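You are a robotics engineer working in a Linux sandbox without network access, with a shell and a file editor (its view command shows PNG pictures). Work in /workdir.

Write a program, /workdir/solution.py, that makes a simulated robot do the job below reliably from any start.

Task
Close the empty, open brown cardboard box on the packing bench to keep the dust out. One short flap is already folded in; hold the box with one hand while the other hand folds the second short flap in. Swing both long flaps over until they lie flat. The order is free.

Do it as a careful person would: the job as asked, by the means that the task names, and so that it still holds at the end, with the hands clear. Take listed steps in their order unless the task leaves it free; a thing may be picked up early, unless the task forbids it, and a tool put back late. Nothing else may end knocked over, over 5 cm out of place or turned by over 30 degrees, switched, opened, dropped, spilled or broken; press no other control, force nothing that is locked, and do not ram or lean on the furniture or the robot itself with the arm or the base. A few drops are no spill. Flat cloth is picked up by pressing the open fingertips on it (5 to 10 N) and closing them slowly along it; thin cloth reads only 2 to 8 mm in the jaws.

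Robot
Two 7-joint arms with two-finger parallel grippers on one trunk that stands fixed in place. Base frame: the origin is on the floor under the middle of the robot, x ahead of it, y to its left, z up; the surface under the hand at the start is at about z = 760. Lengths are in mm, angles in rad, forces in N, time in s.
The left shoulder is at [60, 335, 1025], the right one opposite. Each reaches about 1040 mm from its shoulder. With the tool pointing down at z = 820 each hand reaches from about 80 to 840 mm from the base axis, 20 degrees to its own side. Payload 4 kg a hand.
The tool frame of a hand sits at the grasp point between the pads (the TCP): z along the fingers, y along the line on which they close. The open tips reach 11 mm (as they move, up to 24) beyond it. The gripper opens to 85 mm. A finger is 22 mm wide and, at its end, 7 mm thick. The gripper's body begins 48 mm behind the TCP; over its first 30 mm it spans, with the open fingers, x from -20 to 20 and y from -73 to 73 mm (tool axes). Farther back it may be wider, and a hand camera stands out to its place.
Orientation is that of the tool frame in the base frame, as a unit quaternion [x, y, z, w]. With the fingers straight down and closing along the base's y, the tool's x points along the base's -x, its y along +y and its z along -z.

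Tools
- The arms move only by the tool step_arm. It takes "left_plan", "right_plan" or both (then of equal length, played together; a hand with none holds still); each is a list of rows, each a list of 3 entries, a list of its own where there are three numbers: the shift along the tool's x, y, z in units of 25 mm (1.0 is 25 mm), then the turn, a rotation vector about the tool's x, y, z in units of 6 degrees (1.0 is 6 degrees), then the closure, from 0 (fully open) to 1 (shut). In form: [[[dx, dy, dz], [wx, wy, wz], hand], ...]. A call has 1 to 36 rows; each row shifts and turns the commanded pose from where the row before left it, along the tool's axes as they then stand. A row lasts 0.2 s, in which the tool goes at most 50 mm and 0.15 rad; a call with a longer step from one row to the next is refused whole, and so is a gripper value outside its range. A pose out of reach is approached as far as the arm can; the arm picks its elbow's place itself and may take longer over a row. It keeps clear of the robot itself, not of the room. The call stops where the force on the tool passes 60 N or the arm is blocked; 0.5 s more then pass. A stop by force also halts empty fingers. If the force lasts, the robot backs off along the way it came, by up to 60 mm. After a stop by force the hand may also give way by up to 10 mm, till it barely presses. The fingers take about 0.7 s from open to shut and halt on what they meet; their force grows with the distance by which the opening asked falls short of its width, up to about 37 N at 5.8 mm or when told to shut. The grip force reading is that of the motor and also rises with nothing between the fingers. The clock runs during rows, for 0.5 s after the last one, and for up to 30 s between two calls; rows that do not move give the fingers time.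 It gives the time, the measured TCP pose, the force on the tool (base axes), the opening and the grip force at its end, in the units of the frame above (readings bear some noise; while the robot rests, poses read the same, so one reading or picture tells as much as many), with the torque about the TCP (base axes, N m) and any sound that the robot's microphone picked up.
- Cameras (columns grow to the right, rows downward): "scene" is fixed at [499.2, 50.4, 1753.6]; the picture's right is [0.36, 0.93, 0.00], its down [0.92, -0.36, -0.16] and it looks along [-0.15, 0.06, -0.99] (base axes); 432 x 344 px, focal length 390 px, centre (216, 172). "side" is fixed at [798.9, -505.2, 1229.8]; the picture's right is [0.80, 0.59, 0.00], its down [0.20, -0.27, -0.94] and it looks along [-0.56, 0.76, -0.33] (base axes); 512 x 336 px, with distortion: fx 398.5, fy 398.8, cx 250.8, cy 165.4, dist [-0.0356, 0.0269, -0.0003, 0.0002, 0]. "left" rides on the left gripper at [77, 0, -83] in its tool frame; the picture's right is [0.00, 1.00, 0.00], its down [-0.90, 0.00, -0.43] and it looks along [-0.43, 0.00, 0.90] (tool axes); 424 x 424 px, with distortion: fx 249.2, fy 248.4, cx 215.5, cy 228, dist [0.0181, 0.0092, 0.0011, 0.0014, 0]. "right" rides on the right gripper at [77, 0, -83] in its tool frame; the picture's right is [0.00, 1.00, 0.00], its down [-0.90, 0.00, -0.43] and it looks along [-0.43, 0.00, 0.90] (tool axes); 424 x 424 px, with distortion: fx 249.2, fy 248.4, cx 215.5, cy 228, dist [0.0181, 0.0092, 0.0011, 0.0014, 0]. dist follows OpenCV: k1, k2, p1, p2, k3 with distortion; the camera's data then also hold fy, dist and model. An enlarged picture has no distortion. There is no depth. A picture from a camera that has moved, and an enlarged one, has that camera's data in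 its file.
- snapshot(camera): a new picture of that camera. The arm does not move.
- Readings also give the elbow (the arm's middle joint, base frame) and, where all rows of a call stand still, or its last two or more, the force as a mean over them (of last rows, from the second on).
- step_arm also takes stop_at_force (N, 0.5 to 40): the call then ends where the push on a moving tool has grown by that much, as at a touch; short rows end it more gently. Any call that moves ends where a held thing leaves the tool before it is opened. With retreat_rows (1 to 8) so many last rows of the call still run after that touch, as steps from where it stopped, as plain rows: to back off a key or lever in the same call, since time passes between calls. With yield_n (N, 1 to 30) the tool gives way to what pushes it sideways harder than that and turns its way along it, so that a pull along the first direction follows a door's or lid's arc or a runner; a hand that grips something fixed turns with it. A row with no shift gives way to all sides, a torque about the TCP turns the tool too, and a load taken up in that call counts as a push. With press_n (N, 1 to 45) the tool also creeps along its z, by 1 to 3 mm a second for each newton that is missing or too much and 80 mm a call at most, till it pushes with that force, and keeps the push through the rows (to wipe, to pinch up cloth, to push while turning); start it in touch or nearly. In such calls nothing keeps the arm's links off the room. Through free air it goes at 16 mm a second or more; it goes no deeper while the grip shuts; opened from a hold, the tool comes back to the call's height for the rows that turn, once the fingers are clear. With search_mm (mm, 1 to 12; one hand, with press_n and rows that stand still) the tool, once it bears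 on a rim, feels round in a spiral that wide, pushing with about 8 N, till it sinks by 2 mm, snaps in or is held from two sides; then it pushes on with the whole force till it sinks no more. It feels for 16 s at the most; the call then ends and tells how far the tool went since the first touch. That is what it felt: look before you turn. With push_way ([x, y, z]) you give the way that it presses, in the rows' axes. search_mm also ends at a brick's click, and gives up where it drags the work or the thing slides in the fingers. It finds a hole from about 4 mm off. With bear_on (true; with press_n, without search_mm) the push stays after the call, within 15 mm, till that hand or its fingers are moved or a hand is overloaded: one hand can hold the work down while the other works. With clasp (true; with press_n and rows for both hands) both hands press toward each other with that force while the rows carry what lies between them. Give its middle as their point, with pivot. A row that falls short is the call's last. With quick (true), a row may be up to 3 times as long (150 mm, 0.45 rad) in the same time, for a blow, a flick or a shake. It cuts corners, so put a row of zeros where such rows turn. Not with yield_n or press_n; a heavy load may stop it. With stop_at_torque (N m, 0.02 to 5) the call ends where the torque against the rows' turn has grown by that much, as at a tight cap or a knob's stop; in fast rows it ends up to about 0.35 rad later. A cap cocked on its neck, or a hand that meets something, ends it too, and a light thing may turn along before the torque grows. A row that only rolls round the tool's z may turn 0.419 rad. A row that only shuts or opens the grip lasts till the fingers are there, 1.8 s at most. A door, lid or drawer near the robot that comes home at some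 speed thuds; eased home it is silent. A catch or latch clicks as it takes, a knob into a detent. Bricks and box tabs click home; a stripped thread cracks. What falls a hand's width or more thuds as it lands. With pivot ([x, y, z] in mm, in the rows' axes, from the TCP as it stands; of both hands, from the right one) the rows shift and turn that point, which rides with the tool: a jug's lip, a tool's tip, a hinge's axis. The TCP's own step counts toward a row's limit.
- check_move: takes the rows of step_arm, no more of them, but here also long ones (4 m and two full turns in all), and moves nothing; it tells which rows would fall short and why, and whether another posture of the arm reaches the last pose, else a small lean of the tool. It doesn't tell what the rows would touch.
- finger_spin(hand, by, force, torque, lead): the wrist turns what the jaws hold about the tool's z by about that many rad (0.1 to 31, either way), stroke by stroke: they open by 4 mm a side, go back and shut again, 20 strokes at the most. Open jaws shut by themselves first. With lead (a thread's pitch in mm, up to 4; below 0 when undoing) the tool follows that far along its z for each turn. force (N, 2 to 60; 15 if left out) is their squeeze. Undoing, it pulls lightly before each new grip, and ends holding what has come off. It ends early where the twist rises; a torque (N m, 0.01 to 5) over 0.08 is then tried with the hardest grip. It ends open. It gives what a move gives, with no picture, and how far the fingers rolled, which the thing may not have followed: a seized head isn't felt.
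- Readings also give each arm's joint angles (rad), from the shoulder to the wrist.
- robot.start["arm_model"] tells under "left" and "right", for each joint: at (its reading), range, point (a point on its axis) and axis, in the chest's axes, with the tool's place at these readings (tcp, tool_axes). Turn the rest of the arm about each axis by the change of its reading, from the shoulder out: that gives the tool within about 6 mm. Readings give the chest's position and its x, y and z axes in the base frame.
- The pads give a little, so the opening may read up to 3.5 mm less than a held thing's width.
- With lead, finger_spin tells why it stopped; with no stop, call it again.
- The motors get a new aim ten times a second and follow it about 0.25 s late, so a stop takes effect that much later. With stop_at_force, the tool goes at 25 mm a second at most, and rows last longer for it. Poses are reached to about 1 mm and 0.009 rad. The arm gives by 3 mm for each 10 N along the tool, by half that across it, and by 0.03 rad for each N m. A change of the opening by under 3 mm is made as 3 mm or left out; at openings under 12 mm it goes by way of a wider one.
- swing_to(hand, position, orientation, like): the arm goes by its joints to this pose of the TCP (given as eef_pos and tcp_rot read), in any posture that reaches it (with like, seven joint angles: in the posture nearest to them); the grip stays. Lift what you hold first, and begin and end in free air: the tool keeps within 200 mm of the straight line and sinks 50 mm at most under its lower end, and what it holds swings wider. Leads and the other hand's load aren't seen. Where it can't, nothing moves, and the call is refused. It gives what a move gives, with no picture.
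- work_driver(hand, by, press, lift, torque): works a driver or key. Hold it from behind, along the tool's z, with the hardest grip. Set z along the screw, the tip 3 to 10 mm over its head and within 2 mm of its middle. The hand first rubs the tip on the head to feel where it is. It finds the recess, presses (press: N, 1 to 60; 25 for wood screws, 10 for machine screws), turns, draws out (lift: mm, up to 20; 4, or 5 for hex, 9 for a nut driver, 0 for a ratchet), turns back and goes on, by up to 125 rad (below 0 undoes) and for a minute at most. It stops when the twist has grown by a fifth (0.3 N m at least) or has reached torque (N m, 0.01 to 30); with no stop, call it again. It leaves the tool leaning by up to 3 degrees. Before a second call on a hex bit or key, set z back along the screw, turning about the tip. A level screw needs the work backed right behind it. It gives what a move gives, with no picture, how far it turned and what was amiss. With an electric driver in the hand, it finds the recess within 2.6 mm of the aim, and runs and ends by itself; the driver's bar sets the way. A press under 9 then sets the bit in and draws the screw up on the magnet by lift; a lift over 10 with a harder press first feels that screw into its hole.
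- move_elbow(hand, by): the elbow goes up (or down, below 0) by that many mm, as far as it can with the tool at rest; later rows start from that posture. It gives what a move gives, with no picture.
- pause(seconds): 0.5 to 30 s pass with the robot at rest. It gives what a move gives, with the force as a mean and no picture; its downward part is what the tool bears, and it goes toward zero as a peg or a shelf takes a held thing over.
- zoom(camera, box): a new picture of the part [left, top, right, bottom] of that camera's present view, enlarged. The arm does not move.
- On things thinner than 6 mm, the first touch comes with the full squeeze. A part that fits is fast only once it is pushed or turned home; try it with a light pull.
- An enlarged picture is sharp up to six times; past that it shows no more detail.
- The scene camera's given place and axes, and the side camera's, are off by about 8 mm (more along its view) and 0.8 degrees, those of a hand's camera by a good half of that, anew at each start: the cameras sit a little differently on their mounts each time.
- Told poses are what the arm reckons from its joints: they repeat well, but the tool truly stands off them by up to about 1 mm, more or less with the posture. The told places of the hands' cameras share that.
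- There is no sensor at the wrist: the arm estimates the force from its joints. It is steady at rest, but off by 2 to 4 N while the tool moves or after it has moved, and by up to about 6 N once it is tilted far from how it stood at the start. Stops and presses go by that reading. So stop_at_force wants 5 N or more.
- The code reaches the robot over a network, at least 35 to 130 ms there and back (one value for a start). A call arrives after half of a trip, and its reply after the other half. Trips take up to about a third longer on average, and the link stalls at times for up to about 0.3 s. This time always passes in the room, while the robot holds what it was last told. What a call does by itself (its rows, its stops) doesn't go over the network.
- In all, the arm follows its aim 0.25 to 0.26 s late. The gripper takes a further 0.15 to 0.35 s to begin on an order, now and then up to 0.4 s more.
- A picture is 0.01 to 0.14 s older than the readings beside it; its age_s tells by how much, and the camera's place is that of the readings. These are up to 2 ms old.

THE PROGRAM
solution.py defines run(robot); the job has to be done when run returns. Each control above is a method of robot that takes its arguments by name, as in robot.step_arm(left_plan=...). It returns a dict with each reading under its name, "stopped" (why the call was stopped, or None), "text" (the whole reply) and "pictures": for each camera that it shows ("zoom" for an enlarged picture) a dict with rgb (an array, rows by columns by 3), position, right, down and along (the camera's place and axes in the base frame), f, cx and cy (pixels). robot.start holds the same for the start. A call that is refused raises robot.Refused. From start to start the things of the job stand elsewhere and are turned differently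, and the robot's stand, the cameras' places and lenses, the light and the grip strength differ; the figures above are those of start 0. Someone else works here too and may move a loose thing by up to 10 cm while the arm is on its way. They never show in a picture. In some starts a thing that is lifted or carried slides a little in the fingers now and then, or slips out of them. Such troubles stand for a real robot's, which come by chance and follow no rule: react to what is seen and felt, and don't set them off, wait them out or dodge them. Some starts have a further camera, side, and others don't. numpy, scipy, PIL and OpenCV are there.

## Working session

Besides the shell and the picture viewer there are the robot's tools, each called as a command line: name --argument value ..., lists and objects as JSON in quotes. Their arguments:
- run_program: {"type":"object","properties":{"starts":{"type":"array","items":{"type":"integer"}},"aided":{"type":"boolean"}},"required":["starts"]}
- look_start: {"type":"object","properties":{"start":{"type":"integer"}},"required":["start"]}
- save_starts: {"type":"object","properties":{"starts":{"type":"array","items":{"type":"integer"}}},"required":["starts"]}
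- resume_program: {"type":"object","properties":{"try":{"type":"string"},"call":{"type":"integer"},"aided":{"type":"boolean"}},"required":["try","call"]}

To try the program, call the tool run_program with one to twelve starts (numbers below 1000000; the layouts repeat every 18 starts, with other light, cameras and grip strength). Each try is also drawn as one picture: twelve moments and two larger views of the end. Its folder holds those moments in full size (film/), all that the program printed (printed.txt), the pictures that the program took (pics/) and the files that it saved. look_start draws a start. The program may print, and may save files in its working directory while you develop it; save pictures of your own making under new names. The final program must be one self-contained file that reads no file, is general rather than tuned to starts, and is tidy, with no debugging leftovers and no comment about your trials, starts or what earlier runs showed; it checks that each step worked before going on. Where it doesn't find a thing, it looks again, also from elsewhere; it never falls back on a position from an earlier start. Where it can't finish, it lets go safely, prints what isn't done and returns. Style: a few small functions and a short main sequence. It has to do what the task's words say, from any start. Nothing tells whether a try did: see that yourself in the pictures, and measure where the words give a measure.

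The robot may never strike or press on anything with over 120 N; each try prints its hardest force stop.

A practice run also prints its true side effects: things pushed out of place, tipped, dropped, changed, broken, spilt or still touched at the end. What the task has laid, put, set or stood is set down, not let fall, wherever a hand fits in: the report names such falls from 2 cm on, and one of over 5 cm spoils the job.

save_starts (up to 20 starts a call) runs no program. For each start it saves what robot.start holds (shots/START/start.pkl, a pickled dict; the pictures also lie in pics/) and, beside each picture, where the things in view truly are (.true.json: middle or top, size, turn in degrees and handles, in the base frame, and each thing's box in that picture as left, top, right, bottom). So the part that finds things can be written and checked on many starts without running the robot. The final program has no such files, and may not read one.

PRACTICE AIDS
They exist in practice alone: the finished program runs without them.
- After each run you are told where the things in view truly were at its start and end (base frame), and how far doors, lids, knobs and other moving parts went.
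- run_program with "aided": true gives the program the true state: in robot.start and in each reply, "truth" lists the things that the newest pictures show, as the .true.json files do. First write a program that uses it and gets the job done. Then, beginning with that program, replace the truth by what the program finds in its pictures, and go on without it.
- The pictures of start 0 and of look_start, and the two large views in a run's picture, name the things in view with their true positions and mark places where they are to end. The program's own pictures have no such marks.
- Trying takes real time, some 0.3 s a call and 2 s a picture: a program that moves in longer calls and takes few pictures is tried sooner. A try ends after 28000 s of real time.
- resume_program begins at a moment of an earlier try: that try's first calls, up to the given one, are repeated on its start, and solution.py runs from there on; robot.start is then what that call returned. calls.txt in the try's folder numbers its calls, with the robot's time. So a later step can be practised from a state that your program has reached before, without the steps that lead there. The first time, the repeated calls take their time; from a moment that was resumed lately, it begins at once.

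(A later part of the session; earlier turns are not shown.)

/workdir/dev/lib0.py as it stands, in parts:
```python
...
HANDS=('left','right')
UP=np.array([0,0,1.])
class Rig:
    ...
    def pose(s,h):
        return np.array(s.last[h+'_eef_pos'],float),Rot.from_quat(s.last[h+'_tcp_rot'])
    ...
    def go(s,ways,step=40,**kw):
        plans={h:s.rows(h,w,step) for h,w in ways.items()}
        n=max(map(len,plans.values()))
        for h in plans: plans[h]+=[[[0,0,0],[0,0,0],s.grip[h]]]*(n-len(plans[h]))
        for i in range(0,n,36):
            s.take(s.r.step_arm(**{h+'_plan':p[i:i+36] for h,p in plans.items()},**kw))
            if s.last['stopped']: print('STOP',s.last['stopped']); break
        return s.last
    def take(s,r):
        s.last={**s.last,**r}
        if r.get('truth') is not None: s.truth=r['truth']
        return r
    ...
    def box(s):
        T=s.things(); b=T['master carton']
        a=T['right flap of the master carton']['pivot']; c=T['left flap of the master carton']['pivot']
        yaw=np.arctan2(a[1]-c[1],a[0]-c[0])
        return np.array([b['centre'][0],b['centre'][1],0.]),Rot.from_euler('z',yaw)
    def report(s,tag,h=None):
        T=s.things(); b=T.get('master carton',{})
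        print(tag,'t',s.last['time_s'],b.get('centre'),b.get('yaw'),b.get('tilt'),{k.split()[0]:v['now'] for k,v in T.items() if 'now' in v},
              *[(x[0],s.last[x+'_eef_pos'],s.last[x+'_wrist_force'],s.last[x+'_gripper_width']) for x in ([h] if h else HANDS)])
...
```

View /workdir/runs/002_start0/film.png

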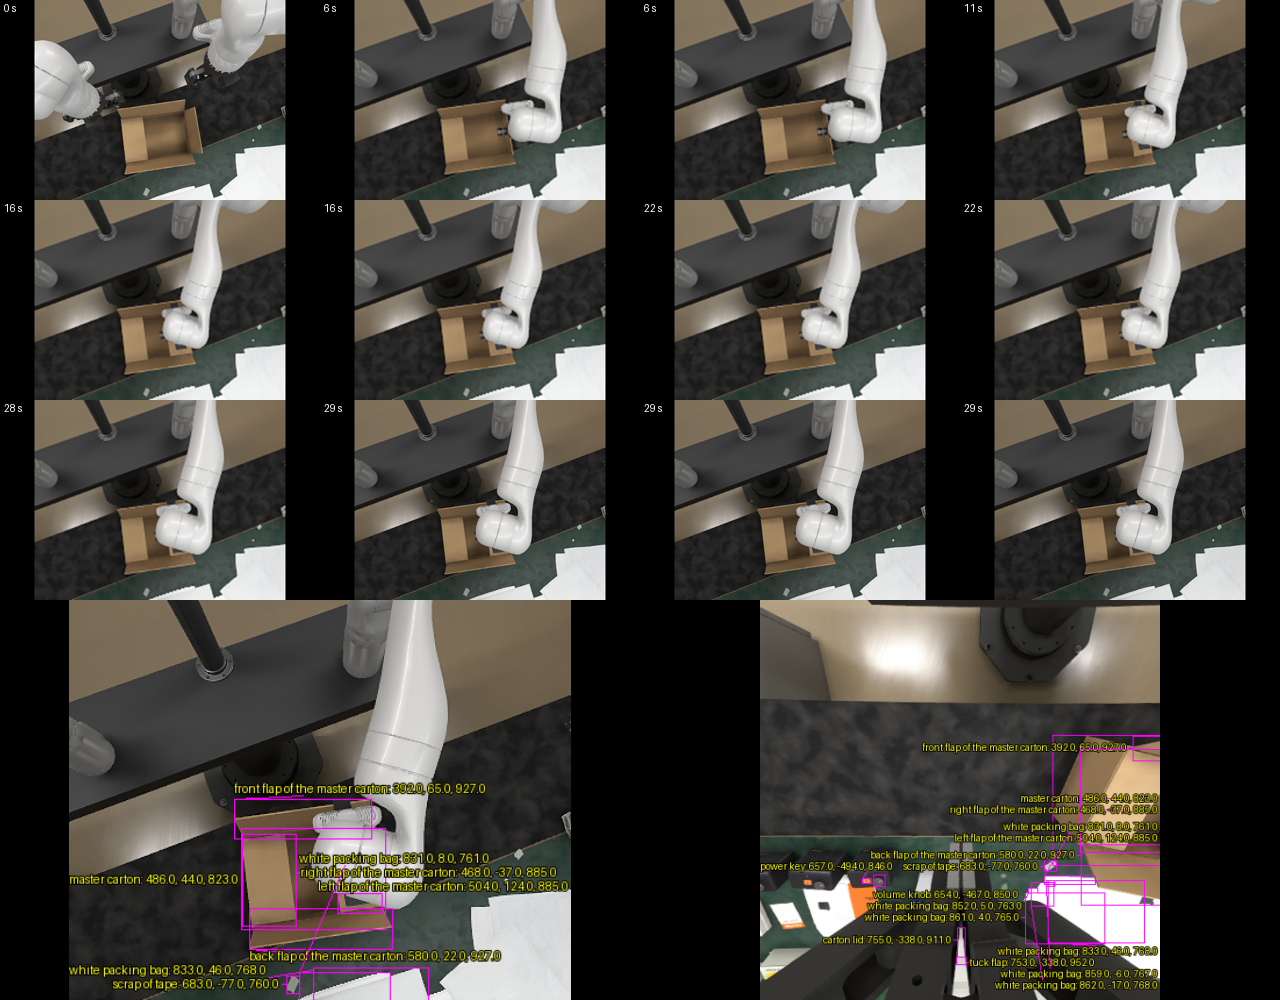

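```bash
cd /workdir; python3 -c "
import pickle,json,glob,numpy as np
for i in range(18):
    s=pickle.load(open(f'shots/{i}/start.pkl','rb'))
    T={}
    for f in glob.glob(f'shots/{i}/pics/*.true.json'):
        for t in json.load(open(f))['things']: T[(t['name'],tuple(t['centre']))]=t
    b=[t for t in T.values() if t['name']=='master carton'][0]
    y=np.radians(b['yaw']); R=np.array([[np.cos(y),np.sin(y)],[-np.sin(y),np.cos(y)]])
    near=[]
    for t in T.values():
        if 'master' in t['name'] or t['centre'][2]<790: continue
        q=R@(np.array(t['centre'][:2])-b['centre'][:2])
        d=np.hypot(max(abs(q[0])-125,0),max(abs(q[1])-85,0))
        near.append((round(d),t['name'][:12],int(q[0]),int(q[1]),int(t['centre'][2])))
    print(i,b['centre'][:2],b['yaw'],np.round(s['left_joint angles'],1),np.round(s['right_joint angles'],1),sorted(near)[:2])
"; python3 -c "
from PIL import Image
im=Image.open('/workdir/shots/8/pics/000_side.png').crop((180,160,400,336)).resize((880,704),Image.BICUBIC)
im2=Image.open('/workdir/shots/6/pics/000_right.png').crop((204,0,424,320)).resize((484,704),Image.BICUBIC)
im3=Image.open('/workdir/shots/7/pics/000_side.png').crop((160,0,400,176)).resize((960,704),Image.BICUBIC)
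M=Image.new('RGB',(880+484+960,704)); M.paste(im,(0,0)); M.paste(im2,(880,0)); M.paste(im3,(1364,0)); M.resize((1549,469)).save('/workdir/pics/z.png')"
```

```text
0 [486.0, 44.0] -103.0 [-0.   0.1 -0.3  1.3  0.   1.7  2.8] [ 0.7  0.2 -0.   1.3  0.   1.6  2.4] []
1 [525.0, 129.0] -85.0 [-0.8  0.2 -1.2  1.4  0.1  1.7  2.8] [ 0.8  0.3  0.   1.1 -0.   1.7  2.3] []
2 [502.0, -6.0] 13.0 [ 0.5  0.2 -0.2  1.4  0.   1.6  2.5] [ 0.6  0.1  0.   1.3 -0.   1.7  2.6] []
3 [537.0, -83.0] 33.0 [ 0.8  0.2  0.2  1.3 -0.   1.6  2.5] [ 2.  -0.3  1.4  1.4  0.3  1.8  2.6] []
4 [459.0, 106.0] 116.0 [ 0.4 -0.  -0.   1.4  0.   1.8  2.7] [ 0.1  0.3 -0.5  1.3  0.2  1.5  2.5] [(250, 'right dust f', -373, -109, 894), (290, 'right dust f', -399, -178, 894)]
5 [487.0, -124.0] -31.0 [ 0.3  0.6 -0.3  0.9  0.2  1.7  2.5] [ 2.  -0.4  1.2  1.4  0.4  1.9  2.5] [(131, 'right dust f', 256, 27, 894), (187, 'tuck flap', 312, -3, 952)]
6 [414.0, -44.0] -118.0 [-0.   0.3 -0.6  1.4  0.1  1.5  2.6] [-0.4  0.3 -1.   1.4  0.2  1.6  2.5] [(298, 'right dust f', 66, 382, 894), (352, 'tuck flap', 100, 437, 952)]
7 [479.0, 91.0] -88.0 [ 2.1 -0.4  1.4  1.5  0.4  1.7  2.4] [ 0.3  0.4 -0.4  1.3  0.1  1.4  2.5] [(253, 'right dust f', 283, 282, 894), (289, 'speaker cart', 338, 279, 819)]
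8 [521.0, -77.0] -122.0 [ 0.7  0.2  0.   1.3 -0.   1.6  2.5] [-0.8  0.5 -1.4  1.4  0.5  1.6  2.5] [(140, 'right dust f', -16, 225, 894), (169, 'speaker cart', 31, 254, 819)]
9 [449.0, 146.0] 49.0 [ 1.9 -0.4  1.3  1.6  0.4  1.7  2.5] [ 0.5  0.4 -0.1  1.1  0.1  1.6  2.5] [(402, 'right dust f', -144, -486, 894), (464, 'tuck flap', -165, -546, 952)]
10 [461.0, 63.0] 71.0 [ 0.   0.2 -0.4  1.3  0.1  1.6  2.7] [-0.2  0.3 -0.8  1.5  0.2  1.5  2.6] [(309, 'right dust f', -178, -389, 894), (367, 'carton lid', -219, -439, 911)]
11 [507.0, -169.0] 85.0 [ 0.7  0.6 -0.1  0.7  0.1  1.9  2.4] [ 0.4  0.2  1.   1.5 -0.2  1.6 -2.5] [(99, 'volume knob', -184, -163, 850), (117, 'portable spe', -208, -166, 802)]
12 [481.0, 13.0] -78.0 [-0.   0.2 -0.6  1.3  0.1  1.6  2.6] [ 0.1  0.3 -0.5  1.2  0.2  1.6  2.5] [(192, 'right dust f', 289, 183, 894), (244, 'right dust f', 298, 257, 894)]
13 [416.0, 144.0] 6.0 [ 0.1  0.2  0.4  1.4 -0.1  1.6 -2.9] [ 0.7  0.3 -0.1  1.4  0.   1.4  2.4] [(350, 'right dust f', 264, -405, 894)]
14 [527.0, -131.0] -85.0 [ 0.6  0.3 -0.1  1.1  0.   1.8  2.4] [-0.9  0.3 -1.6  1.4  0.3  1.7  2.5] []
15 [586.0, -136.0] 47.0 [ 0.8  0.3  0.1  1.1 -0.   1.8  2.4] [ 0.7  0.3  1.1  1.4 -0.3  1.6 -2.8] [(186, 'right dust f', 53, -271, 894), (249, 'carton lid', 35, -334, 911)]
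16 [609.0, -178.0] -48.0 [ 0.5  0.4 -0.2  1.   0.1  1.8  2.5] [ 1.9 -0.4  1.2  1.5  0.4  1.8  2.5] []
17 [538.0, 22.0] -8.0 [-0.   0.1 -0.4  1.3  0.   1.7  2.8] [-0.5  0.4 -1.2  1.5  0.4  1.5  2.4] []
```

View /workdir/pics/z.png

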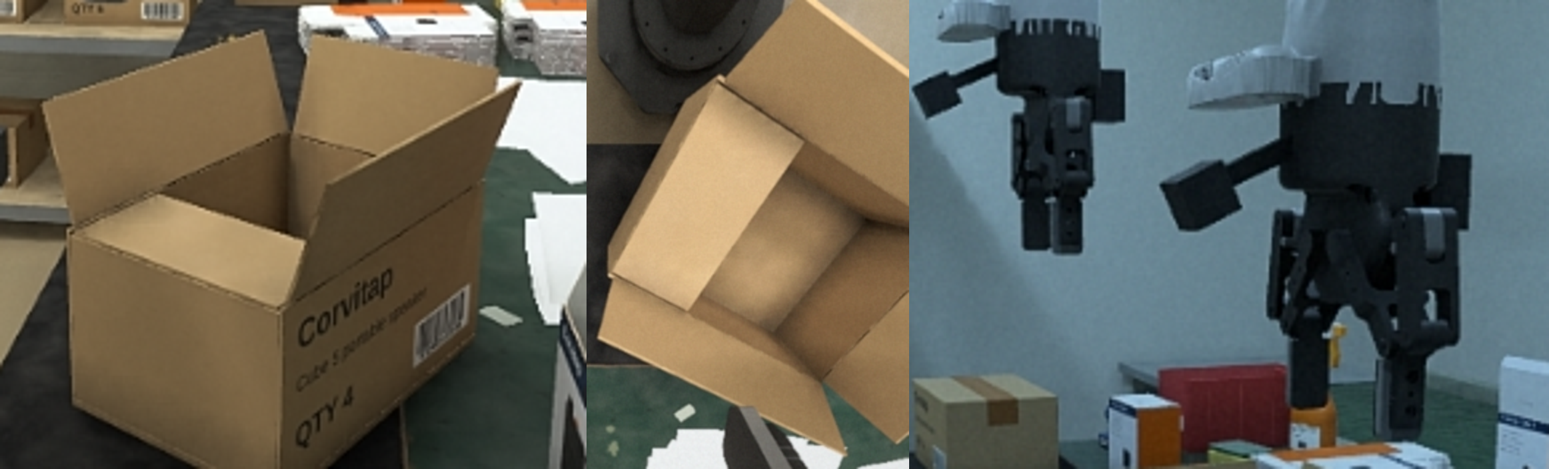

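```bash
cd /workdir/dev; cat > e2.py <<'EOF'
SH={'left':np.array([60,335,1025.]),'right':np.array([60,-335,1025.])}
def ext(w):
    s=-0.094+w/114.3
    return 10.6+57.15*(np.sqrt(1-s*s)-0.760)
def face(phi): return Rot.from_euler('z',phi-np.pi)*Rot.from_quat([0,1,0,0])
def wrap(a): return (a+np.pi)%(2*np.pi)-np.pi
def az(h,p): return np.arctan2(p[1]-SH[h][1],p[0]-SH[h][0])
def pick(h,p,opts):
    a=az(h,p); return a+min((wrap(o-a) for o in opts),key=abs)
def run(robot):
    g=Rig(robot); g.report('start')
    # canonical postures
    for h,s in (('left',1),('right',-1)):
        p=np.array([430,s*330,1150.]); 
        r=robot.swing_to(hand=h,position=p.tolist(),orientation=face(0).as_quat().tolist(),like=[0,.2,0,1.4,0,1.6,0]); g.take(r)
        print(r[h+'_joint angles'],r[h+'_elbow'])
        g.report('swung',h)
    for cl in (.2,.3,.4,.5,.6):
        g.grip['left']=cl; g.go({'left':[g.pose('left')]*3}); print(cl,g.last['left_gripper_width'],g.last['left_finger_force'])
    c,B=g.box(); yaw=B.as_euler('zyx')[0]
    W=lambda x,y,z:c+B.apply([x,y,z])
    H='left' if np.sin(yaw)>0 else 'right'; F='left' if H=='right' else 'right'
    al=np.radians(18); w0=62
    QH=Rot.from_rotvec(B.apply([0,al,0]))*face(pick(H,W(125,0,0),[yaw+np.pi/2,yaw-np.pi/2]))
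    out=B.apply([np.cos(al),0,-np.sin(al)])
    def tcp(inner,w): return inner+out*w/2-QH.apply([0,0,ext(w)])
    inner=W(125+8-w0*np.cos(al),0,886.5)
    QF=face(pick(F,W(-125,0,0),[yaw+k*np.pi/2 for k in (1,2,3)]))
    g.grip[H]=1-w0/85; g.grip[F]=1.
    g.go({H:[(tcp(inner,w0)+UP*140,QH)],F:[(W(-185,0,1080),QF)]}); g.report('hover')
    for cam in HANDS+('scene',): g.take(robot.snapshot(camera=cam))
    g.go({H:[(tcp(inner,w0)+UP*12,QH)]}); g.report('near',H)
    g.go({H:[(tcp(inner,w0)-UP*10,QH)]},step=2,stop_at_force=6); g.report('touch',H); print(tcp(inner,w0))
    robot.snapshot(camera=H)
    for w in (58,54,50,46):
        g.grip[H]=1-w/85
        g.go({H:[(tcp(inner-UP*2,w),QH)]*4}); g.report(f'close {w} {g.last[H+"_finger_force"]}',H)
    robot.snapshot(camera=H); robot.zoom(camera=H,box=[100,200,320,420])
    def arc(P,hinge,zh,r_=62):
        way=[(P(-hinge-60,zh+r_+24),)]
        for th in (90,75,60,45,30,18,8):
            t=np.radians(th); way.append((P(-hinge+r_*np.cos(t)-1.5*np.sin(t)-9,zh+r_*np.sin(t)+1.5*np.cos(t)+24),))
        return [w[0] for w in way]
    def fold(h,Q,P,hinge,zh):
        a=arc(P,hinge,zh)
        g.go({h:[(np.r_[a[0][:2],1030],Q),(a[0],Q)]}); g.report('pre',h)
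        g.go({h:[(p,Q) for p in a[1:]]},step=12); g.report('arc',h)
        g.go({h:[(a[-1]-UP*20,Q)]},step=2,stop_at_force=6); g.report('press',h)
        g.go({h:[(np.r_[a[-1][:2],1030],Q)]}); g.report('up',h)
    fold(F,QF,lambda u,z:W(u,0,z),123.5,885)
    g.report('both')
    g.grip[H]=1-62/85
    g.go({H:[(g.pose(H)[0]+UP*6,QH)]*3+[(g.pose(H)[0]+UP*140,QH)]})
    g.grip[H]=1.
    home=lambda h:(np.array([430,330 if h=='left' else -330,1150.]),face(0))
    g.go({h:[home(h)] for h in HANDS})
    for s in (1,-1):
        h='left' if (B.apply([0,-s,0])[1]>0) else 'right'
        Q=face(pick(h,c,[yaw+k*np.pi/2 for k in range(4)]))
        fold(h,Q,lambda u,z:W(0,s*u,z),83.5,888)
        g.go({h:[home(h)]})
    g.take(robot.pause(seconds=10)); g.take(robot.snapshot(camera='scene')); g.report('end')
EOF
cat lib0.py e2.py > ../solution.py
```

```text
(no output)
```

run_program --starts '[0,11]' --aided true

```text
start 0: the program ran to its end; ended at 88 s after 38 calls; force stops 0; side effects: none; picture: runs/003_start0/film.png
truly, at the start (base frame, mm): master carton middle [486.0, 44.0, 823.0], turned -103.0 degrees; left flap of the master carton middle [516.0, 177.0, 924.0], turned to 108.0 degrees (shut 0.0, open 108.0); front flap of the master carton middle [392.0, 65.0, 927.0], turned to 108.0 degrees (shut 0.0, open 108.0); back flap of the master carton middle [580.0, 23.0, 927.0], turned to 108.0 degrees (shut 0.0, open 108.0); right flap of the master carton middle [468.0, -37.0, 885.0], turned to -0.0 degrees (shut 0.0, open 108.0)
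truly, at the end (base frame, mm): master carton middle [487.0, 51.0, 823.0], turned -103.0 degrees; left flap of the master carton middle [505.0, 132.0, 885.0], turned to -0.0 degrees (shut 0.0, open 108.0); front flap of the master carton middle [446.0, 61.0, 888.0], turned to -0.0 degrees (shut 0.0, open 108.0); back flap of the master carton middle [529.0, 42.0, 888.0], turned to -0.0 degrees (shut 0.0, open 108.0); right flap of the master carton middle [469.0, -29.0, 885.0], turned to -0.0 degrees (shut 0.0, open 108.0); portable speaker middle [655.0, -492.0, 802.0], turned -86.0 degrees
truly, parts that move: left flap of the master carton turns from 0 (shut) to 108 (open) degrees: 108 at the start, -0 to 108 on the way, -0 at the end; front flap of the master carton turns from 0 (shut) to 108 (open) degrees: 108 at the start, -0 to 108.1 on the way, -0 at the end; back flap of the master carton turns from 0 (shut) to 108 (open) degrees: 108 at the start, -0 to 108.1 on the way, -0 at the end; right flap of the master carton turns from 0 (shut) to 108 (open) degrees: -0 at the start, -0 to -0 on the way, -0 at the end; tuck flap turns from 90 (shut) to 0 (open) degrees: 12 at the start, 12 to 12 on the way, 12 at the end; right dust flap turns from 0 (shut) to 90 (open) degrees: 90 at the start, 90 to 90 on the way, 90 at the end; volume knob turns from 0 (shut) to 120 (open) degrees: 60 at the start, 60 to 60 on the way, 60 at the end; carton lid turns from 0 (shut) to 90 (open) degrees: 90 at the start, 90 to 90 on the way, 90 at the end
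0} ('l', [502.0, 113.2, 917.9], [-0.5, 0.1, 1.8], 0.0)
STOP stopped in row 7 (left hand): the force on the tool changed by as much as was asked; the commanded pose now lies on the row's line, as far along as the tool got
press t 44.0 [487.0, 51.0, 823.0] -103.0 0 {'left': -0.0, 'front': 108.0, 'back': 108.0, 'right': -0.0} ('l', [501.2, 113.6, 910.6], [-1.2, 0.6, 2.2], 0.0)
up t 45.1 [487.0, 51.0, 823.0] -103.0 0 {'left': -0.0, 'front': 108.1, 'back': 108.0, 'right': -0.0} ('l', [502.7, 113.9, 1030.2], [-1.1, 0.4, 0.9], 0.0)
both t 45.1 [487.0, 51.0, 823.0] -103.0 0 {'left': -0.0, 'front': 108.1, 'back': 108.0, 'right': -0.0} ('l', [502.7, 113.9, 1030.2], [-1.1, 0.4, 0.9], 0.0) ('r', [463.4, -56.3, 899.7], [0.5, -0.3, -0.9], 44.3)
pre t 52.6 [487.0, 51.0, 823.0] -103.0 0 {'left': -0.0, 'front': 108.1, 'back': 108.0, 'right': -0.0} ('l', [345.9, 75.5, 974.0], [0.7, 0.4, 1.1], 0.0)
arc t 56.4 [487.0, 51.0, 823.0] -103.0 0 {'left': -0.0, 'front': 7.0, 'back': 108.1, 'right': -0.0} ('l', [455.5, 51.8, 921.8], [-0.2, -0.6, 0.7], 0.0)
STOP stopped in row 7 (left hand): the force on the tool changed by as much as was asked; the commanded pose now lies on the row's line, as far along as the tool got
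press t 58.4 [487.0, 51.0, 823.0] -103.0 0 {'left': -0.0, 'front': -0.0, 'back': 108.1, 'right': -0.0} ('l', [455.2, 50.7, 913.7], [-1.6, 0.0, 1.9], 0.0)
up t 59.5 [487.0, 51.0, 823.0] -103.0 0 {'left': -0.0, 'front': -0.0, 'back': 108.1, 'right': -0.0} ('l', [454.8, 51.2, 1030.7], [0.3, -0.6, 1.5], 0.0)
pre t 65.4 [487.0, 51.0, 823.0] -103.0 0 {'left': -0.0, 'front': -0.0, 'back': 108.1, 'right': -0.0} ('r', [625.6, 12.1, 974.8], [-1.8, 0.2, -0.2], 0.0)
arc t 69.9 [487.0, 51.0, 823.0] -103.0 0 {'left': -0.0, 'front': -0.0, 'back': 6.4, 'right': -0.0} ('r', [516.8, 37.3, 921.5], [-0.8, 0.4, -0.4], 0.0)
STOP stopped in row 7 (right hand): the force on the tool changed by as much as was asked; the commanded pose now lies on the row's line, as far along as the tool got
press t 72.0 [487.0, 51.0, 823.0] -103.0 0 {'left': -0.0, 'front': -0.0, 'back': -0.0, 'right': -0.0} ('r', [517.0, 37.0, 914.1], [-1.3, 2.6, 1.5], 0.0)
up t 74.0 [487.0, 51.0, 823.0] -103.0 0 {'left': -0.0, 'front': -0.0, 'back': -0.0, 'right': -0.0} ('r', [515.5, 36.5, 1028.5], [-1.6, 1.5, 0.9], 0.0)
end t 88.1 [487.0, 51.0, 823.0] -103.0 0 {'left': -0.0, 'front': -0.0, 'back': -0.0, 'right': -0.0} ('l', [430.7, 329.9, 1149.3], [-0.4, 0.0, 0.5], 0.0) ('r', [431.0, -329.6, 1151.3], [-0.8, 2.5, -2.6], 0.0)

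start 11: the program ran to its end; ended at 92 s after 38 calls; force stops 0; side effects: none; picture: runs/003_start11/film.png
truly, at the start (base frame, mm): master carton middle [507.0, -169.0, 823.0], turned 85.0 degrees; left flap of the master carton middle [496.0, -305.0, 924.0], turned to 108.0 degrees (shut 0.0, open 108.0); front flap of the master carton middle [603.0, -177.0, 927.0], turned to 108.0 degrees (shut 0.0, open 108.0); back flap of the master carton middle [411.0, -161.0, 927.0], turned to 108.0 degrees (shut 0.0, open 108.0); right flap of the master carton middle [514.0, -87.0, 885.0], turned to -0.0 degrees (shut 0.0, open 108.0); volume knob middle [663.0, -487.0, 850.0], turned to 60.0 degrees (shut 0.0, open 120.0); power key middle [662.0, -514.0, 846.0], slid to -0.0 (shut 0.0, open 2.0); power key middle [657.0, -394.0, 846.0], slid to -0.0 (shut 0.0, open 2.0); volume knob middle [654.0, -367.0, 850.0], turned to 60.0 degrees (shut 0.0, open 120.0); volume knob middle [665.0, -607.0, 850.0], turned to 60.0 degrees (shut 0.0, open 120.0); carrying strap middle [658.0, -436.0, 809.0], turned to -0.0 degrees (shut 0.0, open 180.0); carrying strap middle [655.0, -556.0, 809.0], turned to -0.0 degrees (shut 0.0, open 180.0); portable speaker middle [660.0, -511.0, 802.0], turned -96.0 degrees; right dust flap middle [721.0, -182.0, 894.0], turned to 90.0 degrees (shut 0.0, open 90.0); power key middle [667.0, -634.0, 846.0], slid to -0.0 (shut 0.0, open 2.0); portable speaker middle [655.0, -391.0, 802.0], turned -86.0 degrees
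truly, at the end (base frame, mm): master carton middle [506.0, -175.0, 823.0], turned 85.0 degrees; left flap of the master carton middle [499.0, -258.0, 885.0], turned to -0.0 degrees (shut 0.0, open 108.0); front flap of the master carton middle [548.0, -179.0, 888.0], turned to -0.0 degrees (shut 0.0, open 108.0); back flap of the master carton middle [464.0, -172.0, 888.0], turned to -0.0 degrees (shut 0.0, open 108.0); right flap of the master carton middle [513.0, -93.0, 885.0], turned to -0.0 degrees (shut 0.0, open 108.0); volume knob middle [654.0, -367.0, 850.0], turned to 60.0 degrees (shut 0.0, open 120.0); tuck flap middle [753.0, -237.0, 952.0], turned to 12.0 degrees (shut 90.0, open 0.0); left dust flap middle [723.0, -294.0, 894.0], turned to 90.0 degrees (shut 0.0, open 90.0); volume knob middle [663.0, -487.0, 850.0], turned to 60.0 degrees (shut 0.0, open 120.0); carton lid middle [755.0, -237.0, 911.0], turned to 90.0 degrees (shut 0.0, open 90.0); right dust flap middle [721.0, -182.0, 894.0], turned to 90.0 degrees (shut 0.0, open 90.0); portable speaker middle [655.0, -391.0, 802.0], turned -86.0 degrees
truly, parts that move: left flap of the master carton turns from 0 (shut) to 108 (open) degrees: 108 at the start, -0 to 108 on the way, -0 at the end; front flap of the master carton turns from 0 (shut) to 108 (open) degrees: 108 at the start, -0 to 108.1 on the way, -0 at the end; back flap of the master carton turns from 0 (shut) to 108 (open) degrees: 108 at the start, -0 to 108.1 on the way, -0 at the end; right flap of the master carton turns from 0 (shut) to 108 (open) degrees: -0 at the start, -0 to -0 on the way, -0 at the end; volume knob turns from 0 (shut) to 120 (open) degrees: 60 at the start, 60 to 60 on the way, 60 at the end; power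 key slides from 0 (shut) to 2 (open) mm: -0 at the start, -0 to -0 on the way, -0 at the end; volume knob turns from 0 (shut) to 120 (open) degrees: 60 at the start, 60 to 60 on the way, 60 at the end; volume knob turns from 0 (shut) to 120 (open) degrees: 60 at the start, 60 to 60 on the way, 60 at the end
 [-3.2, 0.7, 1.3], 0.0)
STOP stopped in row 7 (right hand): the force on the tool changed by as much as was asked; the commanded pose now lies on the row's line, as far along as the tool got
press t 46.5 [506.0, -175.0, 823.0] 85.0 0 {'left': -0.0, 'front': 108.0, 'back': 108.0, 'right': -0.0} ('r', [501.8, -240.6, 910.5], [0.2, -1.7, 1.2], 0.0)
up t 47.7 [506.0, -175.0, 823.0] 85.0 0 {'left': -0.0, 'front': 108.1, 'back': 108.1, 'right': -0.0} ('r', [501.0, -239.7, 1030.3], [-1.6, -1.5, -0.2], 0.0)
both t 47.7 [506.0, -175.0, 823.0] 85.0 0 {'left': -0.0, 'front': 108.1, 'back': 108.1, 'right': -0.0} ('l', [515.0, -66.6, 899.9], [-2.4, -0.8, 3.1], 45.5) ('r', [501.0, -239.7, 1030.3], [-1.6, -1.5, -0.2], 0.0)
pre t 55.8 [506.0, -175.0, 823.0] 85.0 0 {'left': -0.0, 'front': 108.1, 'back': 108.1, 'right': -0.0} ('r', [649.9, -180.0, 975.2], [-0.9, -0.6, 1.7], 0.0)
arc t 59.6 [506.0, -175.0, 823.0] 85.0 0 {'left': -0.0, 'front': 6.8, 'back': 108.1, 'right': -0.0} ('r', [537.7, -171.9, 921.6], [-2.0, -0.6, 0.3], 0.0)
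STOP stopped in row 8 (right hand): the force on the tool changed by as much as was asked; the commanded pose now lies on the row's line, as far along as the tool got
press t 62.0 [506.0, -175.0, 823.0] 85.0 0 {'left': -0.0, 'front': -0.0, 'back': 108.1, 'right': -0.0} ('r', [538.6, -171.6, 913.6], [-1.9, -0.9, 0.9], 0.0)
up t 63.1 [506.0, -175.0, 823.0] 85.0 0 {'left': -0.0, 'front': -0.0, 'back': 108.1, 'right': -0.0} ('r', [537.6, -172.3, 1030.4], [-2.5, -1.2, -0.5], 0.0)
pre t 70.1 [506.0, -175.0, 823.0] 85.0 0 {'left': -0.0, 'front': -0.0, 'back': 108.1, 'right': -0.0} ('l', [364.5, -156.3, 974.2], [0.1, -1.8, -0.4], 0.0)
arc t 73.9 [506.0, -175.0, 823.0] 85.0 0 {'left': -0.0, 'front': -0.0, 'back': 7.1, 'right': -0.0} ('l', [475.4, -167.4, 922.4], [-0.5, -1.1, 3.4], 0.0)
STOP stopped in row 9 (left hand): the force on the tool changed by as much as was asked; the commanded pose now lies on the row's line, as far along as the tool got
press t 76.4 [506.0, -175.0, 823.0] 85.0 0 {'left': -0.0, 'front': -0.0, 'back': -0.0, 'right': -0.0} ('l', [475.1, -166.8, 914.0], [-1.0, 0.4, 3.4], 0.0)
up t 77.6 [506.0, -175.0, 823.0] 85.0 0 {'left': -0.0, 'front': -0.0, 'back': -0.0, 'right': -0.0} ('l', [476.3, -166.6, 1029.7], [1.9, -1.4, -0.8], 0.0)
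end t 92.2 [506.0, -175.0, 823.0] 85.0 0 {'left': -0.0, 'front': -0.0, 'back': -0.0, 'right': -0.0} ('l', [431.3, 329.1, 1152.2], [-0.4, -0.8, 2.6], 0.0) ('r', [430.0, -328.3, 1149.3], [-1.2, -0.8, 0.8], 0.0)
```

```bash
cd /workdir/runs; head -24 003_start0/printed.txt | sed "s/{'left.*}//" | cut -c1-200; sed -n 13,22p 003_start11/printed.txt | sed "s/{'left.*}//" | cut -c1-200; ls 003_start0/pics/*.png | tr '\n' ' '; cat > /workdir/dev/mont.py <<'EOF'
import sys
from PIL import Image
out,cols,size=sys.argv[1],int(sys.argv[2]),int(sys.argv[3]); fs=sys.argv[4:]
ims=[Image.open(f).convert('RGB') for f in fs]
ims=[i.resize((size,int(i.height*size/i.width)),Image.LANCZOS) for i in ims]
h=max(i.height for i in ims)
M=Image.new('RGB',(size*cols,h*-(-len(ims)//cols)))
for k,i in enumerate(ims): M.paste(i,(k%cols*size,k//cols*h))
M.save(out)
EOF
python3 /workdir/dev/mont.py /workdir/pics/z.png 3 424 $(ls 003_start0/pics/*.png | tail -7 | head -6)
```

```text
start t 0.0 [486.0, 44.0, 823.0] -103.0 0  ('l', [394.5, 236.5, 1176.2], [0.0, 0.0, 0.0], 85.2) ('r', [369.8, -69.0, 1142.8], [0.0, 0.0, 0.0], 85.2)
[0.021, 0.134, 0.031, 1.381, -0.007, 1.63, 0.016] [117.1, 334.0, 1442.1]
swung t 8.9 [486.0, 44.0, 823.0] -103.0 0  ('l', [429.5, 330.0, 1150.0], [0.1, 0.4, 0.7], 85.2)
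[0.021, 0.134, 0.031, 1.381, -0.007, 1.628, 0.009] [116.0, -333.9, 1442.0]
swung t 16.7 [486.0, 44.0, 823.0] -103.0 0  ('r', [430.1, -330.2, 1150.0], [-0.2, 1.7, 0.6], 85.2)
0.2 68.5 0.0
0.3 59.2 0.1
0.4 51.1 0.0
0.5 42.5 0.1
0.6 34.4 0.1
hover t 26.9 [486.0, 44.0, 823.0] -103.0 0  ('l', [527.2, 224.4, 1080.0], [0.6, -0.8, 1.6], 0.0) ('r', [461.2, -62.3, 1033.9], [1.1, -0.4, 0.2], 62.3)
near t 28.4 [486.0, 44.0, 823.0] -103.0 0  ('r', [462.7, -62.6, 905.8], [-1.3, 0.6, -0.9], 62.3)
STOP stopped in row 9 (right hand): the force on the tool changed by as much as was asked; the commanded pose now lies on the row's line, as far along as the tool got
touch t 30.9 [486.0, 44.0, 823.0] -103.0 0  ('r', [462.7, -62.8, 893.4], [-0.4, 0.2, 2.3], 62.3)
[462.13357116 -62.51498797 894.27500355]
close 58 1.0 t 32.3 [486.0, 44.0, 823.0] -103.0 0  ('r', [463.0, -60.4, 895.1], [-0.6, -0.2, 1.9], 58.3)
close 54 2.0 t 33.7 [486.0, 44.0, 823.0] -103.0 0  ('r', [463.1, -59.0, 896.3], [0.8, 2.9, 2.6], 54.9)
close 50 4.7 t 35.1 [486.0, 45.0, 823.0] -103.0 0  ('r', [463.1, -59.1, 897.3], [-1.8, -0.1, 4.1], 51.1)
STOP stopped in row 4 (right hand): the held thing left the tool; the commanded pose is now the measured one
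close 46 0.7 t 36.7 [487.0, 51.0, 823.0] -103.0 0  ('r', [463.4, -56.3, 899.6], [0.5, -0.9, 0.6], 45.0)
pre t 38.2 [487.0, 51.0, 823.0] -103.0 0  ('l', [525.7, 222.9, 971.4], [0.1, 0.6, 2.1], 0.0)
arc t 42.0 [487.0, 51.0, 823.0] -103.0 0  ('l', [502.0, 113.2, 917.9], [-0.5, 0.1, 1.8], 0.0)
STOP stopped in row 7 (left hand): the force on the tool changed by as much as was asked; the commanded pose now lies on the row's line, as far along as the tool got
press t 44.0 [487.0, 51.0, 823.0] -103.0 0  ('l', [501.2, 113.6, 910.6], [-1.2, 0.6, 2.2], 0.0)
STOP stopped in row 10 (left hand): the force on the tool changed by as much as was asked; the commanded pose now lies on the row's line, as far along as the tool got
touch t 32.1 [507.0, -169.0, 823.0] 85.0 0  ('l', [516.1, -60.7, 893.9], [-0.6, -2.0, 3.1], 62.5)
[515.84529302 -60.20289581 894.27500355]
close 58 0.7 t 33.6 [507.0, -169.0, 823.0] 85.0 0  ('l', [516.6, -62.1, 894.9], [-1.0, -1.9, 4.6], 58.7)
close 54 1.9 t 35.0 [507.0, -169.0, 823.0] 85.0 0  ('l', [516.1, -63.7, 896.4], [-0.5, -2.9, 5.7], 54.3)
STOP stopped in row 4 (left hand): the held thing left the tool; the commanded pose is now the measured one
close 50 1.0 t 36.9 [507.0, -170.0, 823.0] 85.0 0  ('l', [516.4, -63.2, 898.6], [-0.5, -1.6, 2.1], 49.5)
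close 46 2.3 t 38.3 [506.0, -175.0, 823.0] 85.0 0  ('l', [515.1, -66.7, 899.6], [-1.7, 0.6, 5.7], 46.0)
pre t 39.9 [506.0, -175.0, 823.0] 85.0 0  ('r', [492.1, -351.4, 970.8], [-1.8, -0.2, 1.6], 0.0)
arc t 44.5 [506.0, -175.0, 823.0] 85.0 0  ('r', [502.3, -241.1, 918.5], [-3.2, 0.7, 1.3], 0.0)
003_start0/pics/000_left.png 003_start0/pics/000_right.png 003_start0/pics/000_scene.png 003_start0/pics/000_side.png 003_start0/pics/012_left.png 003_start0/pics/013_right.png 003_start0/pics/014_scene.png 003_start0/pics/017_right.png 003_start0/pics/023_right.png 003_start0/pics/024_zoom.png 003_start0/pics/050_scene.png 
```

View /workdir/pics/z.png

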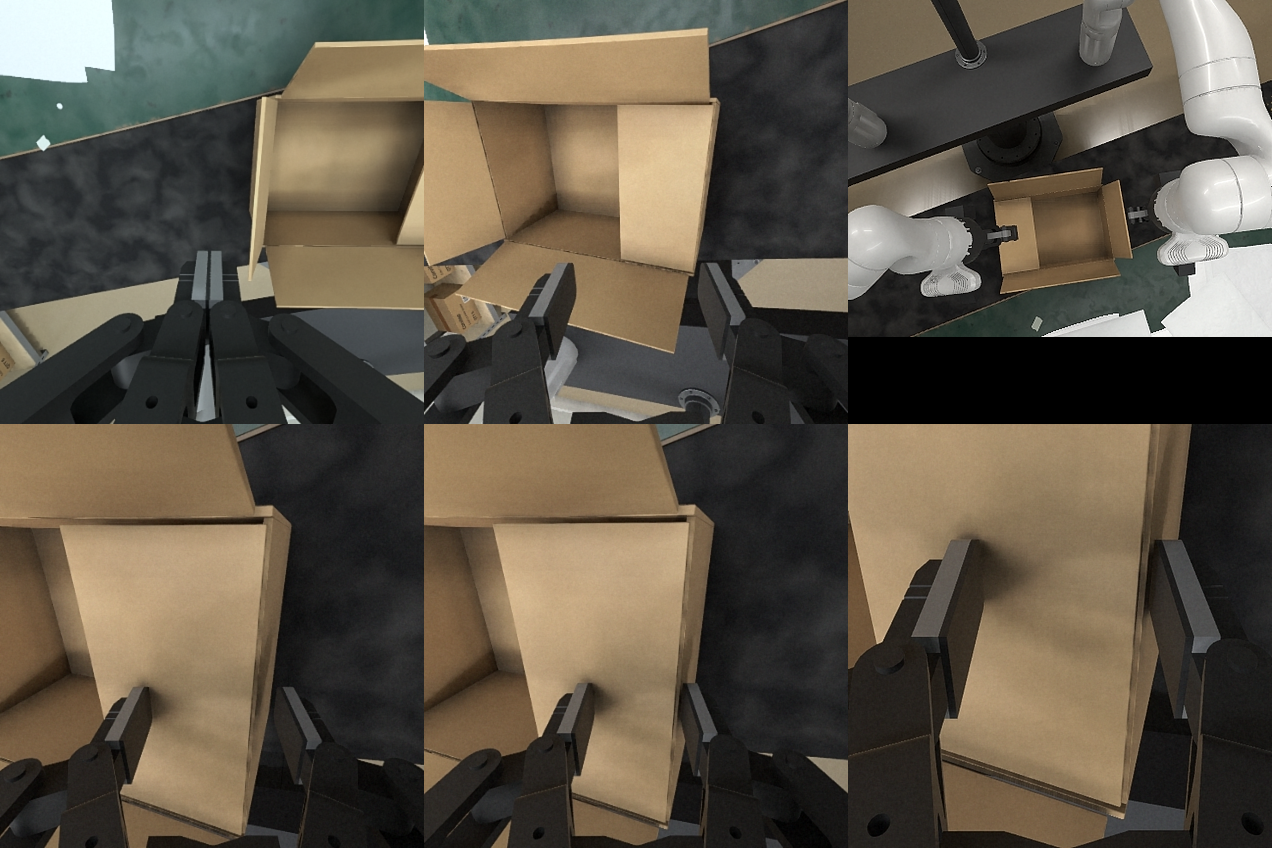

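```bash
cd /workdir/dev; cat > head.py <<'EOF'
import numpy as np, cv2, pickle
from dataclasses import dataclass, replace
from scipy.spatial.transform import Rotation as Rot

HANDS = ("left", "right")
SIDE = {"left": 1.0, "right": -1.0}
UP = np.array([0.0, 0.0, 1.0])
WRIST_BACK = 309.0
EASY_REACH = 695.0
HALF_LENGTH, HALF_WIDTH, HEIGHT, CARD, FLAP_DEPTH = 125.0, 85.0, 126.5, 3.0, 82.0
OPEN = np.radians(108)
# name: inward direction, hinge distance, hinge height above the rim, half span
FLAPS = {"folded": ((-1, 0), 123.5, -1.5, 81.0), "short": ((1, 0), 123.5, -1.5, 81.0),
         "long A": ((0, 1), 83.5, 1.5, 123.0), "long B": ((0, -1), 83.5, 1.5, 123.0)}

class Trouble(Exception):
    pass

def wrap(a): return (a + np.pi) % (2 * np.pi) - np.pi
def unit(v): return v / np.linalg.norm(v)

@dataclass
class Box:
    centre: np.ndarray
    yaw: float
    angles: dict
    def way(self, x, y, z=0.0): return Rot.from_euler("z", self.yaw).apply([x, y, z])
    def point(self, x, y, z=0.0): return self.centre + self.way(x, y, z)
    def hinge(self, flap):
        inward, dist, rise, _ = FLAPS[flap]
        inward = self.way(*inward)
        return self.centre - inward * dist + UP * rise, inward

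def shoulder(hand): return np.array([60.0, 335.0 * SIDE[hand], 1025.0])
def bearing(hand, p):
    d = p - shoulder(hand)
    return np.arctan2(d[1], d[0])
def upright(heading): return Rot.from_euler("z", heading) * Rot.from_euler("x", np.pi)
def easy_heading(hand, p, options):
    a = bearing(hand, p)
    return a + min((wrap(o - a) for o in options), key=abs)
def stretch(hand, p, R): return np.linalg.norm(p - R.apply(UP) * WRIST_BACK - shoulder(hand))
def tip_reach(w):
    s = w / 114.3 - 0.094
    return 57.15 * np.sqrt(1 - s * s) - 32.9
def split(R):
    z = R.apply(UP)
    axis = np.cross(-UP, z)
    lean = axis * np.arccos(np.clip(-z[2], -1, 1)) / max(np.linalg.norm(axis), 1e-9)
    x = (Rot.from_rotvec(-lean) * R).apply([1, 0, 0])
    return lean, np.arctan2(x[1], x[0])

class Rig:
    def __init__(self, robot):
        self.robot = robot
        self.state = dict(robot.start)
        self.opening = {h: 85.0 for h in HANDS}
    def pose(self, hand):
        return np.array(self.state[hand + "_eef_pos"], float), Rot.from_quat(self.state[hand + "_tcp_rot"])
    def rows(self, hand, path):
        p, R = self.pose(hand)
        rows = []
        for q, Q in path:
            rows.append([(R.inv().apply(q - p) / 25).tolist(), ((R.inv() * Q).as_rotvec() / np.radians(6)).tolist(), 1 - self.opening[hand] / 85])
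            p, R = q, Q
        return rows
    def play(self, paths, **options):
        count = max(map(len, paths.values()))
        plans = {h: self.rows(h, path + path[-1:] * (count - len(path))) for h, path in paths.items()}
        for i in range(0, count, 36):
            self.state.update(self.robot.step_arm(**{h + "_plan": rows[i:i + 36] for h, rows in plans.items()}, **options))
            LOG(self, list(paths))
            if self.state["stopped"]:
                break
        return self.state["stopped"]
    def line(self, hand, goal, step=40.0):
        (p, R), (q, Q) = self.pose(hand), goal
        (lean0, head0), (lean1, head1) = split(R), split(Q)
        wound = bearing(hand, p) - SIDE[hand] * self.state[hand + "_joint angles"][6]
        head0 = wound + wrap(head0 - wound)
        head1 = easy_heading(hand, q, [head1])
        n = int(max(np.linalg.norm(q - p) / step, (abs(head1 - head0) + np.linalg.norm(lean1 - lean0)) / 0.14)) + 1
        return [(p + t * (q - p), Rot.from_rotvec(lean0 + t * (lean1 - lean0)) * upright(head0 + t * (head1 - head0))) for t in np.arange(1, n + 1) / n]
    def move(self, goals, step=40.0, **options):
        stopped = self.play({h: self.line(h, g, step) for h, g in goals.items()}, **options)
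        miss = max(np.linalg.norm(self.pose(h)[0] - g[0]) for h, g in goals.items())
        if miss > 6: print('MISS', miss, stopped, self.state['text'][:300])
        return miss < 6
    def press(self, hand, force, rows=8, **options):
        p, R = self.pose(hand)
        return self.play({hand: [(p, R)] * rows}, press_n=force, push_way=R.inv().apply(-UP).tolist(), **options)

def watch_pose(hand, target):
    eye = np.array([min(target[0] - 30, 520), target[1] + SIDE[hand] * 280, 1290.0])
    z = unit(target - eye)
    x = unit(np.array([1.0, 0, 0]) - z * z[0])
    R = Rot.from_matrix(np.column_stack([x, np.cross(z, x), z])) * Rot.from_euler("y", np.radians(11))
    return eye - R.apply([77, 0, -83]), R

HOLD_OPENING, HOLD_GAP = 66.0, 9.0
def hold_pose(box, hand, tilt, lean):
    edge = box.point(HALF_LENGTH, 0)
    heading = easy_heading(hand, edge, [box.yaw + np.pi / 2, box.yaw - np.pi / 2])
    camera_side = np.array([np.cos(heading), np.sin(heading), 0])
    R = Rot.from_rotvec(np.cross(camera_side, UP) * lean) * Rot.from_rotvec(box.way(0, tilt)) * upright(heading)
    across = R.apply([0, 1, 0]); across *= np.sign(across @ box.way(1, 0))
    inner = box.point(HALF_LENGTH + HOLD_GAP - HOLD_OPENING * np.cos(tilt), 0, 11 * np.sin(lean)) - camera_side * (12 - 45 * lean)
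    return inner + across * HOLD_OPENING / 2 - R.apply(UP) * tip_reach(HOLD_OPENING), R

def plan_hold(box):
    toward = box.way(1, 0)[1]
    hands = HANDS if abs(toward) < 0.2 else ["left" if toward > 0 else "right"]
    opts = []
    for tilt, lean in np.radians([(20, 0), (16, 0), (16, 10), (14, 18), (12, 25), (12, 32)]):
        hand = min(hands, key=lambda h: stretch(h, *hold_pose(box, h, tilt, lean)))
        p, R = hold_pose(box, hand, tilt, lean)
        if stretch(hand, p, R) < EASY_REACH: break
    print('hold', hand, np.degrees([tilt, lean]), stretch(hand, p, R))
    return hand, p, R

def stroke(box, flap, R):
    hinge, inward = box.hinge(flap)
    tips = [hinge - inward * 58 + UP * 100, hinge - inward * 58 + UP * 62]
    for a in np.radians([90, 78, 66, 54, 42, 30, 19, 9]):
        along, normal = inward * np.cos(a) + UP * np.sin(a), UP * np.cos(a) - inward * np.sin(a)
        local = R.inv().apply(normal)
        corner = R.apply([11 * np.tanh(8 * local[0]), 7 * np.tanh(8 * local[1]), 0])
        tips.append(hinge + along * 60 + normal * CARD / 2 + corner)
    return [(t - R.apply(UP) * tip_reach(0), R) for t in tips]

def plan_fold(box, flap, hand):
    hinge, inward = box.hinge(flap)
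    out = np.arctan2(-inward[1], -inward[0])
    heading = easy_heading(hand, hinge, [out, out + np.pi / 2, out - np.pi / 2])
    axis = unit(np.cross(UP, shoulder(hand) - hinge))
    for lean in np.radians(np.arange(0, 36, 5)):
        path = stroke(box, flap, Rot.from_rotvec(axis * lean) * upright(heading))
        if max(stretch(hand, *pose) for pose in path) < EASY_REACH: break
    print('fold', flap, hand, np.degrees(lean), max(stretch(hand, *pose) for pose in path))
    return path
EOF
cat > e3.py <<'EOF'
def things(rig):
    t=rig.state['truth']
    if isinstance(t,dict): t=t.get('things',t)
    return {x['name'].split()[0]:x for x in t if 'master' in x['name']}
T={}
def true_box(rig):
    T.update(things(rig))
    a,c,f,b=(np.array(T[k]['pivot']) for k in ('right','left','front','back'))
    d=(a-c)[:2]+np.array([(b-f)[1],-(b-f)[0]])
    cen=(a+c+f+b+np.array(T['master']['centre']))/5; cen[2]=886.5
    return Box(cen,np.arctan2(d[1],d[0]),{n:np.radians(T[k]['now']) for n,k in (('folded','right'),('short','left'),('long A','front'),('long B','back'))})
def LOG(rig,hands):
    b=true_box(rig); s=rig.state
    with open('log.txt','a') as f:
        print(s['time_s'],np.round(b.centre[:2]),round(np.degrees(b.yaw),1),np.round(np.degrees(list(b.angles.values())),1),
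          *[(h[0],s[h+'_eef_pos'],s[h+'_wrist_force'],s[h+'_gripper_width'],s[h+'_finger_force']) for h in HANDS],(s['stopped'] or '')[:60],file=f)
def note(x):
    with open('log.txt','a') as f: print('#',x,file=f)
DATA=[]
def look(rig,tag,cams=('left','right','scene')):
    views={}
    for c in cams:
        r=rig.robot.snapshot(camera=c); views[c]=r['pictures'][c]; rig.state.update(r)
    b=true_box(rig); note(tag)
    DATA.append(dict(tag=tag,views=views,box=(b.centre,b.yaw,b.angles),state={k:v for k,v in rig.state.items() if k not in('pictures','truth')}))
    pickle.dump(DATA,open('data.pkl','wb'))
    return b
def fold(rig,hand,path):
    rig.move({hand:path[1]},stop_at_force=12)
    rig.play({hand:rig.line(hand,path[2],14)+path[3:]})
    note('press'); rig.press(hand,8)
    rig.move({hand:(path[-1][0]+UP*100,path[-1][1])})
def run(robot):
    rig=Rig(robot); LOG(rig,HANDS)
    rig.move({h:watch_pose(h,np.array([500,0,880.])) for h in HANDS})
    box=look(rig,'survey')
    for k in range(3):
        H,p,R=plan_hold(box); F=HANDS[H=='left']
        path=plan_fold(box,'short',F)
        rig.opening={H:HOLD_OPENING,F:0.}
        rig.move({H:(p-R.apply(UP)*0+UP*110,R),F:path[0]})
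        new=look(rig,'hover')
        if np.linalg.norm(new.centre-box.centre)<4: break
        print('MOVED',new.centre-box.centre,new.yaw-box.yaw)
        box=new
        rig.move({h:watch_pose(h,box.centre) for h in HANDS})
    rig.move({H:(p+UP*12,R)})
    note('press'); rig.press(H,12,rows=10,bear_on=True)
    for i in range(6):
        rig.opening[H]-=3.6
        rig.press(H,12,rows=6,bear_on=True)
        if rig.state[H+'_finger_force']>10: break
    box=look(rig,'held',('left','right'))
    fold(rig,F,plan_fold(box,'short',F))
    look(rig,'short',('left','right'))
    rig.opening[H]+=10
    p,R=rig.pose(H)
    rig.play({H:[(p+UP*5,R)]*3+[(p+UP*z,R) for z in (30,70,110)]})
    rig.opening={h:0. for h in HANDS}
    rig.move({h:watch_pose(h,box.centre) for h in HANDS})
    for flap in ('long A','long B'):
        box=look(rig,'before '+flap)
        hinge,inward=box.hinge(flap)
        hand=('left' if inward[1]<0 else 'right') if abs(inward[1])>0.25 else min(HANDS,key=lambda h:np.linalg.norm(hinge-shoulder(h)))
        path=plan_fold(box,flap,hand)
        rig.move({hand:path[0]})
        box=look(rig,'hover '+flap,('left','right'))
        fold(rig,hand,plan_fold(box,flap,hand))
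        rig.move({hand:watch_pose(hand,box.centre)})
    look(rig,'end')
EOF
cat head.py e3.py > ../solution.py
```

```text
(no output)
```

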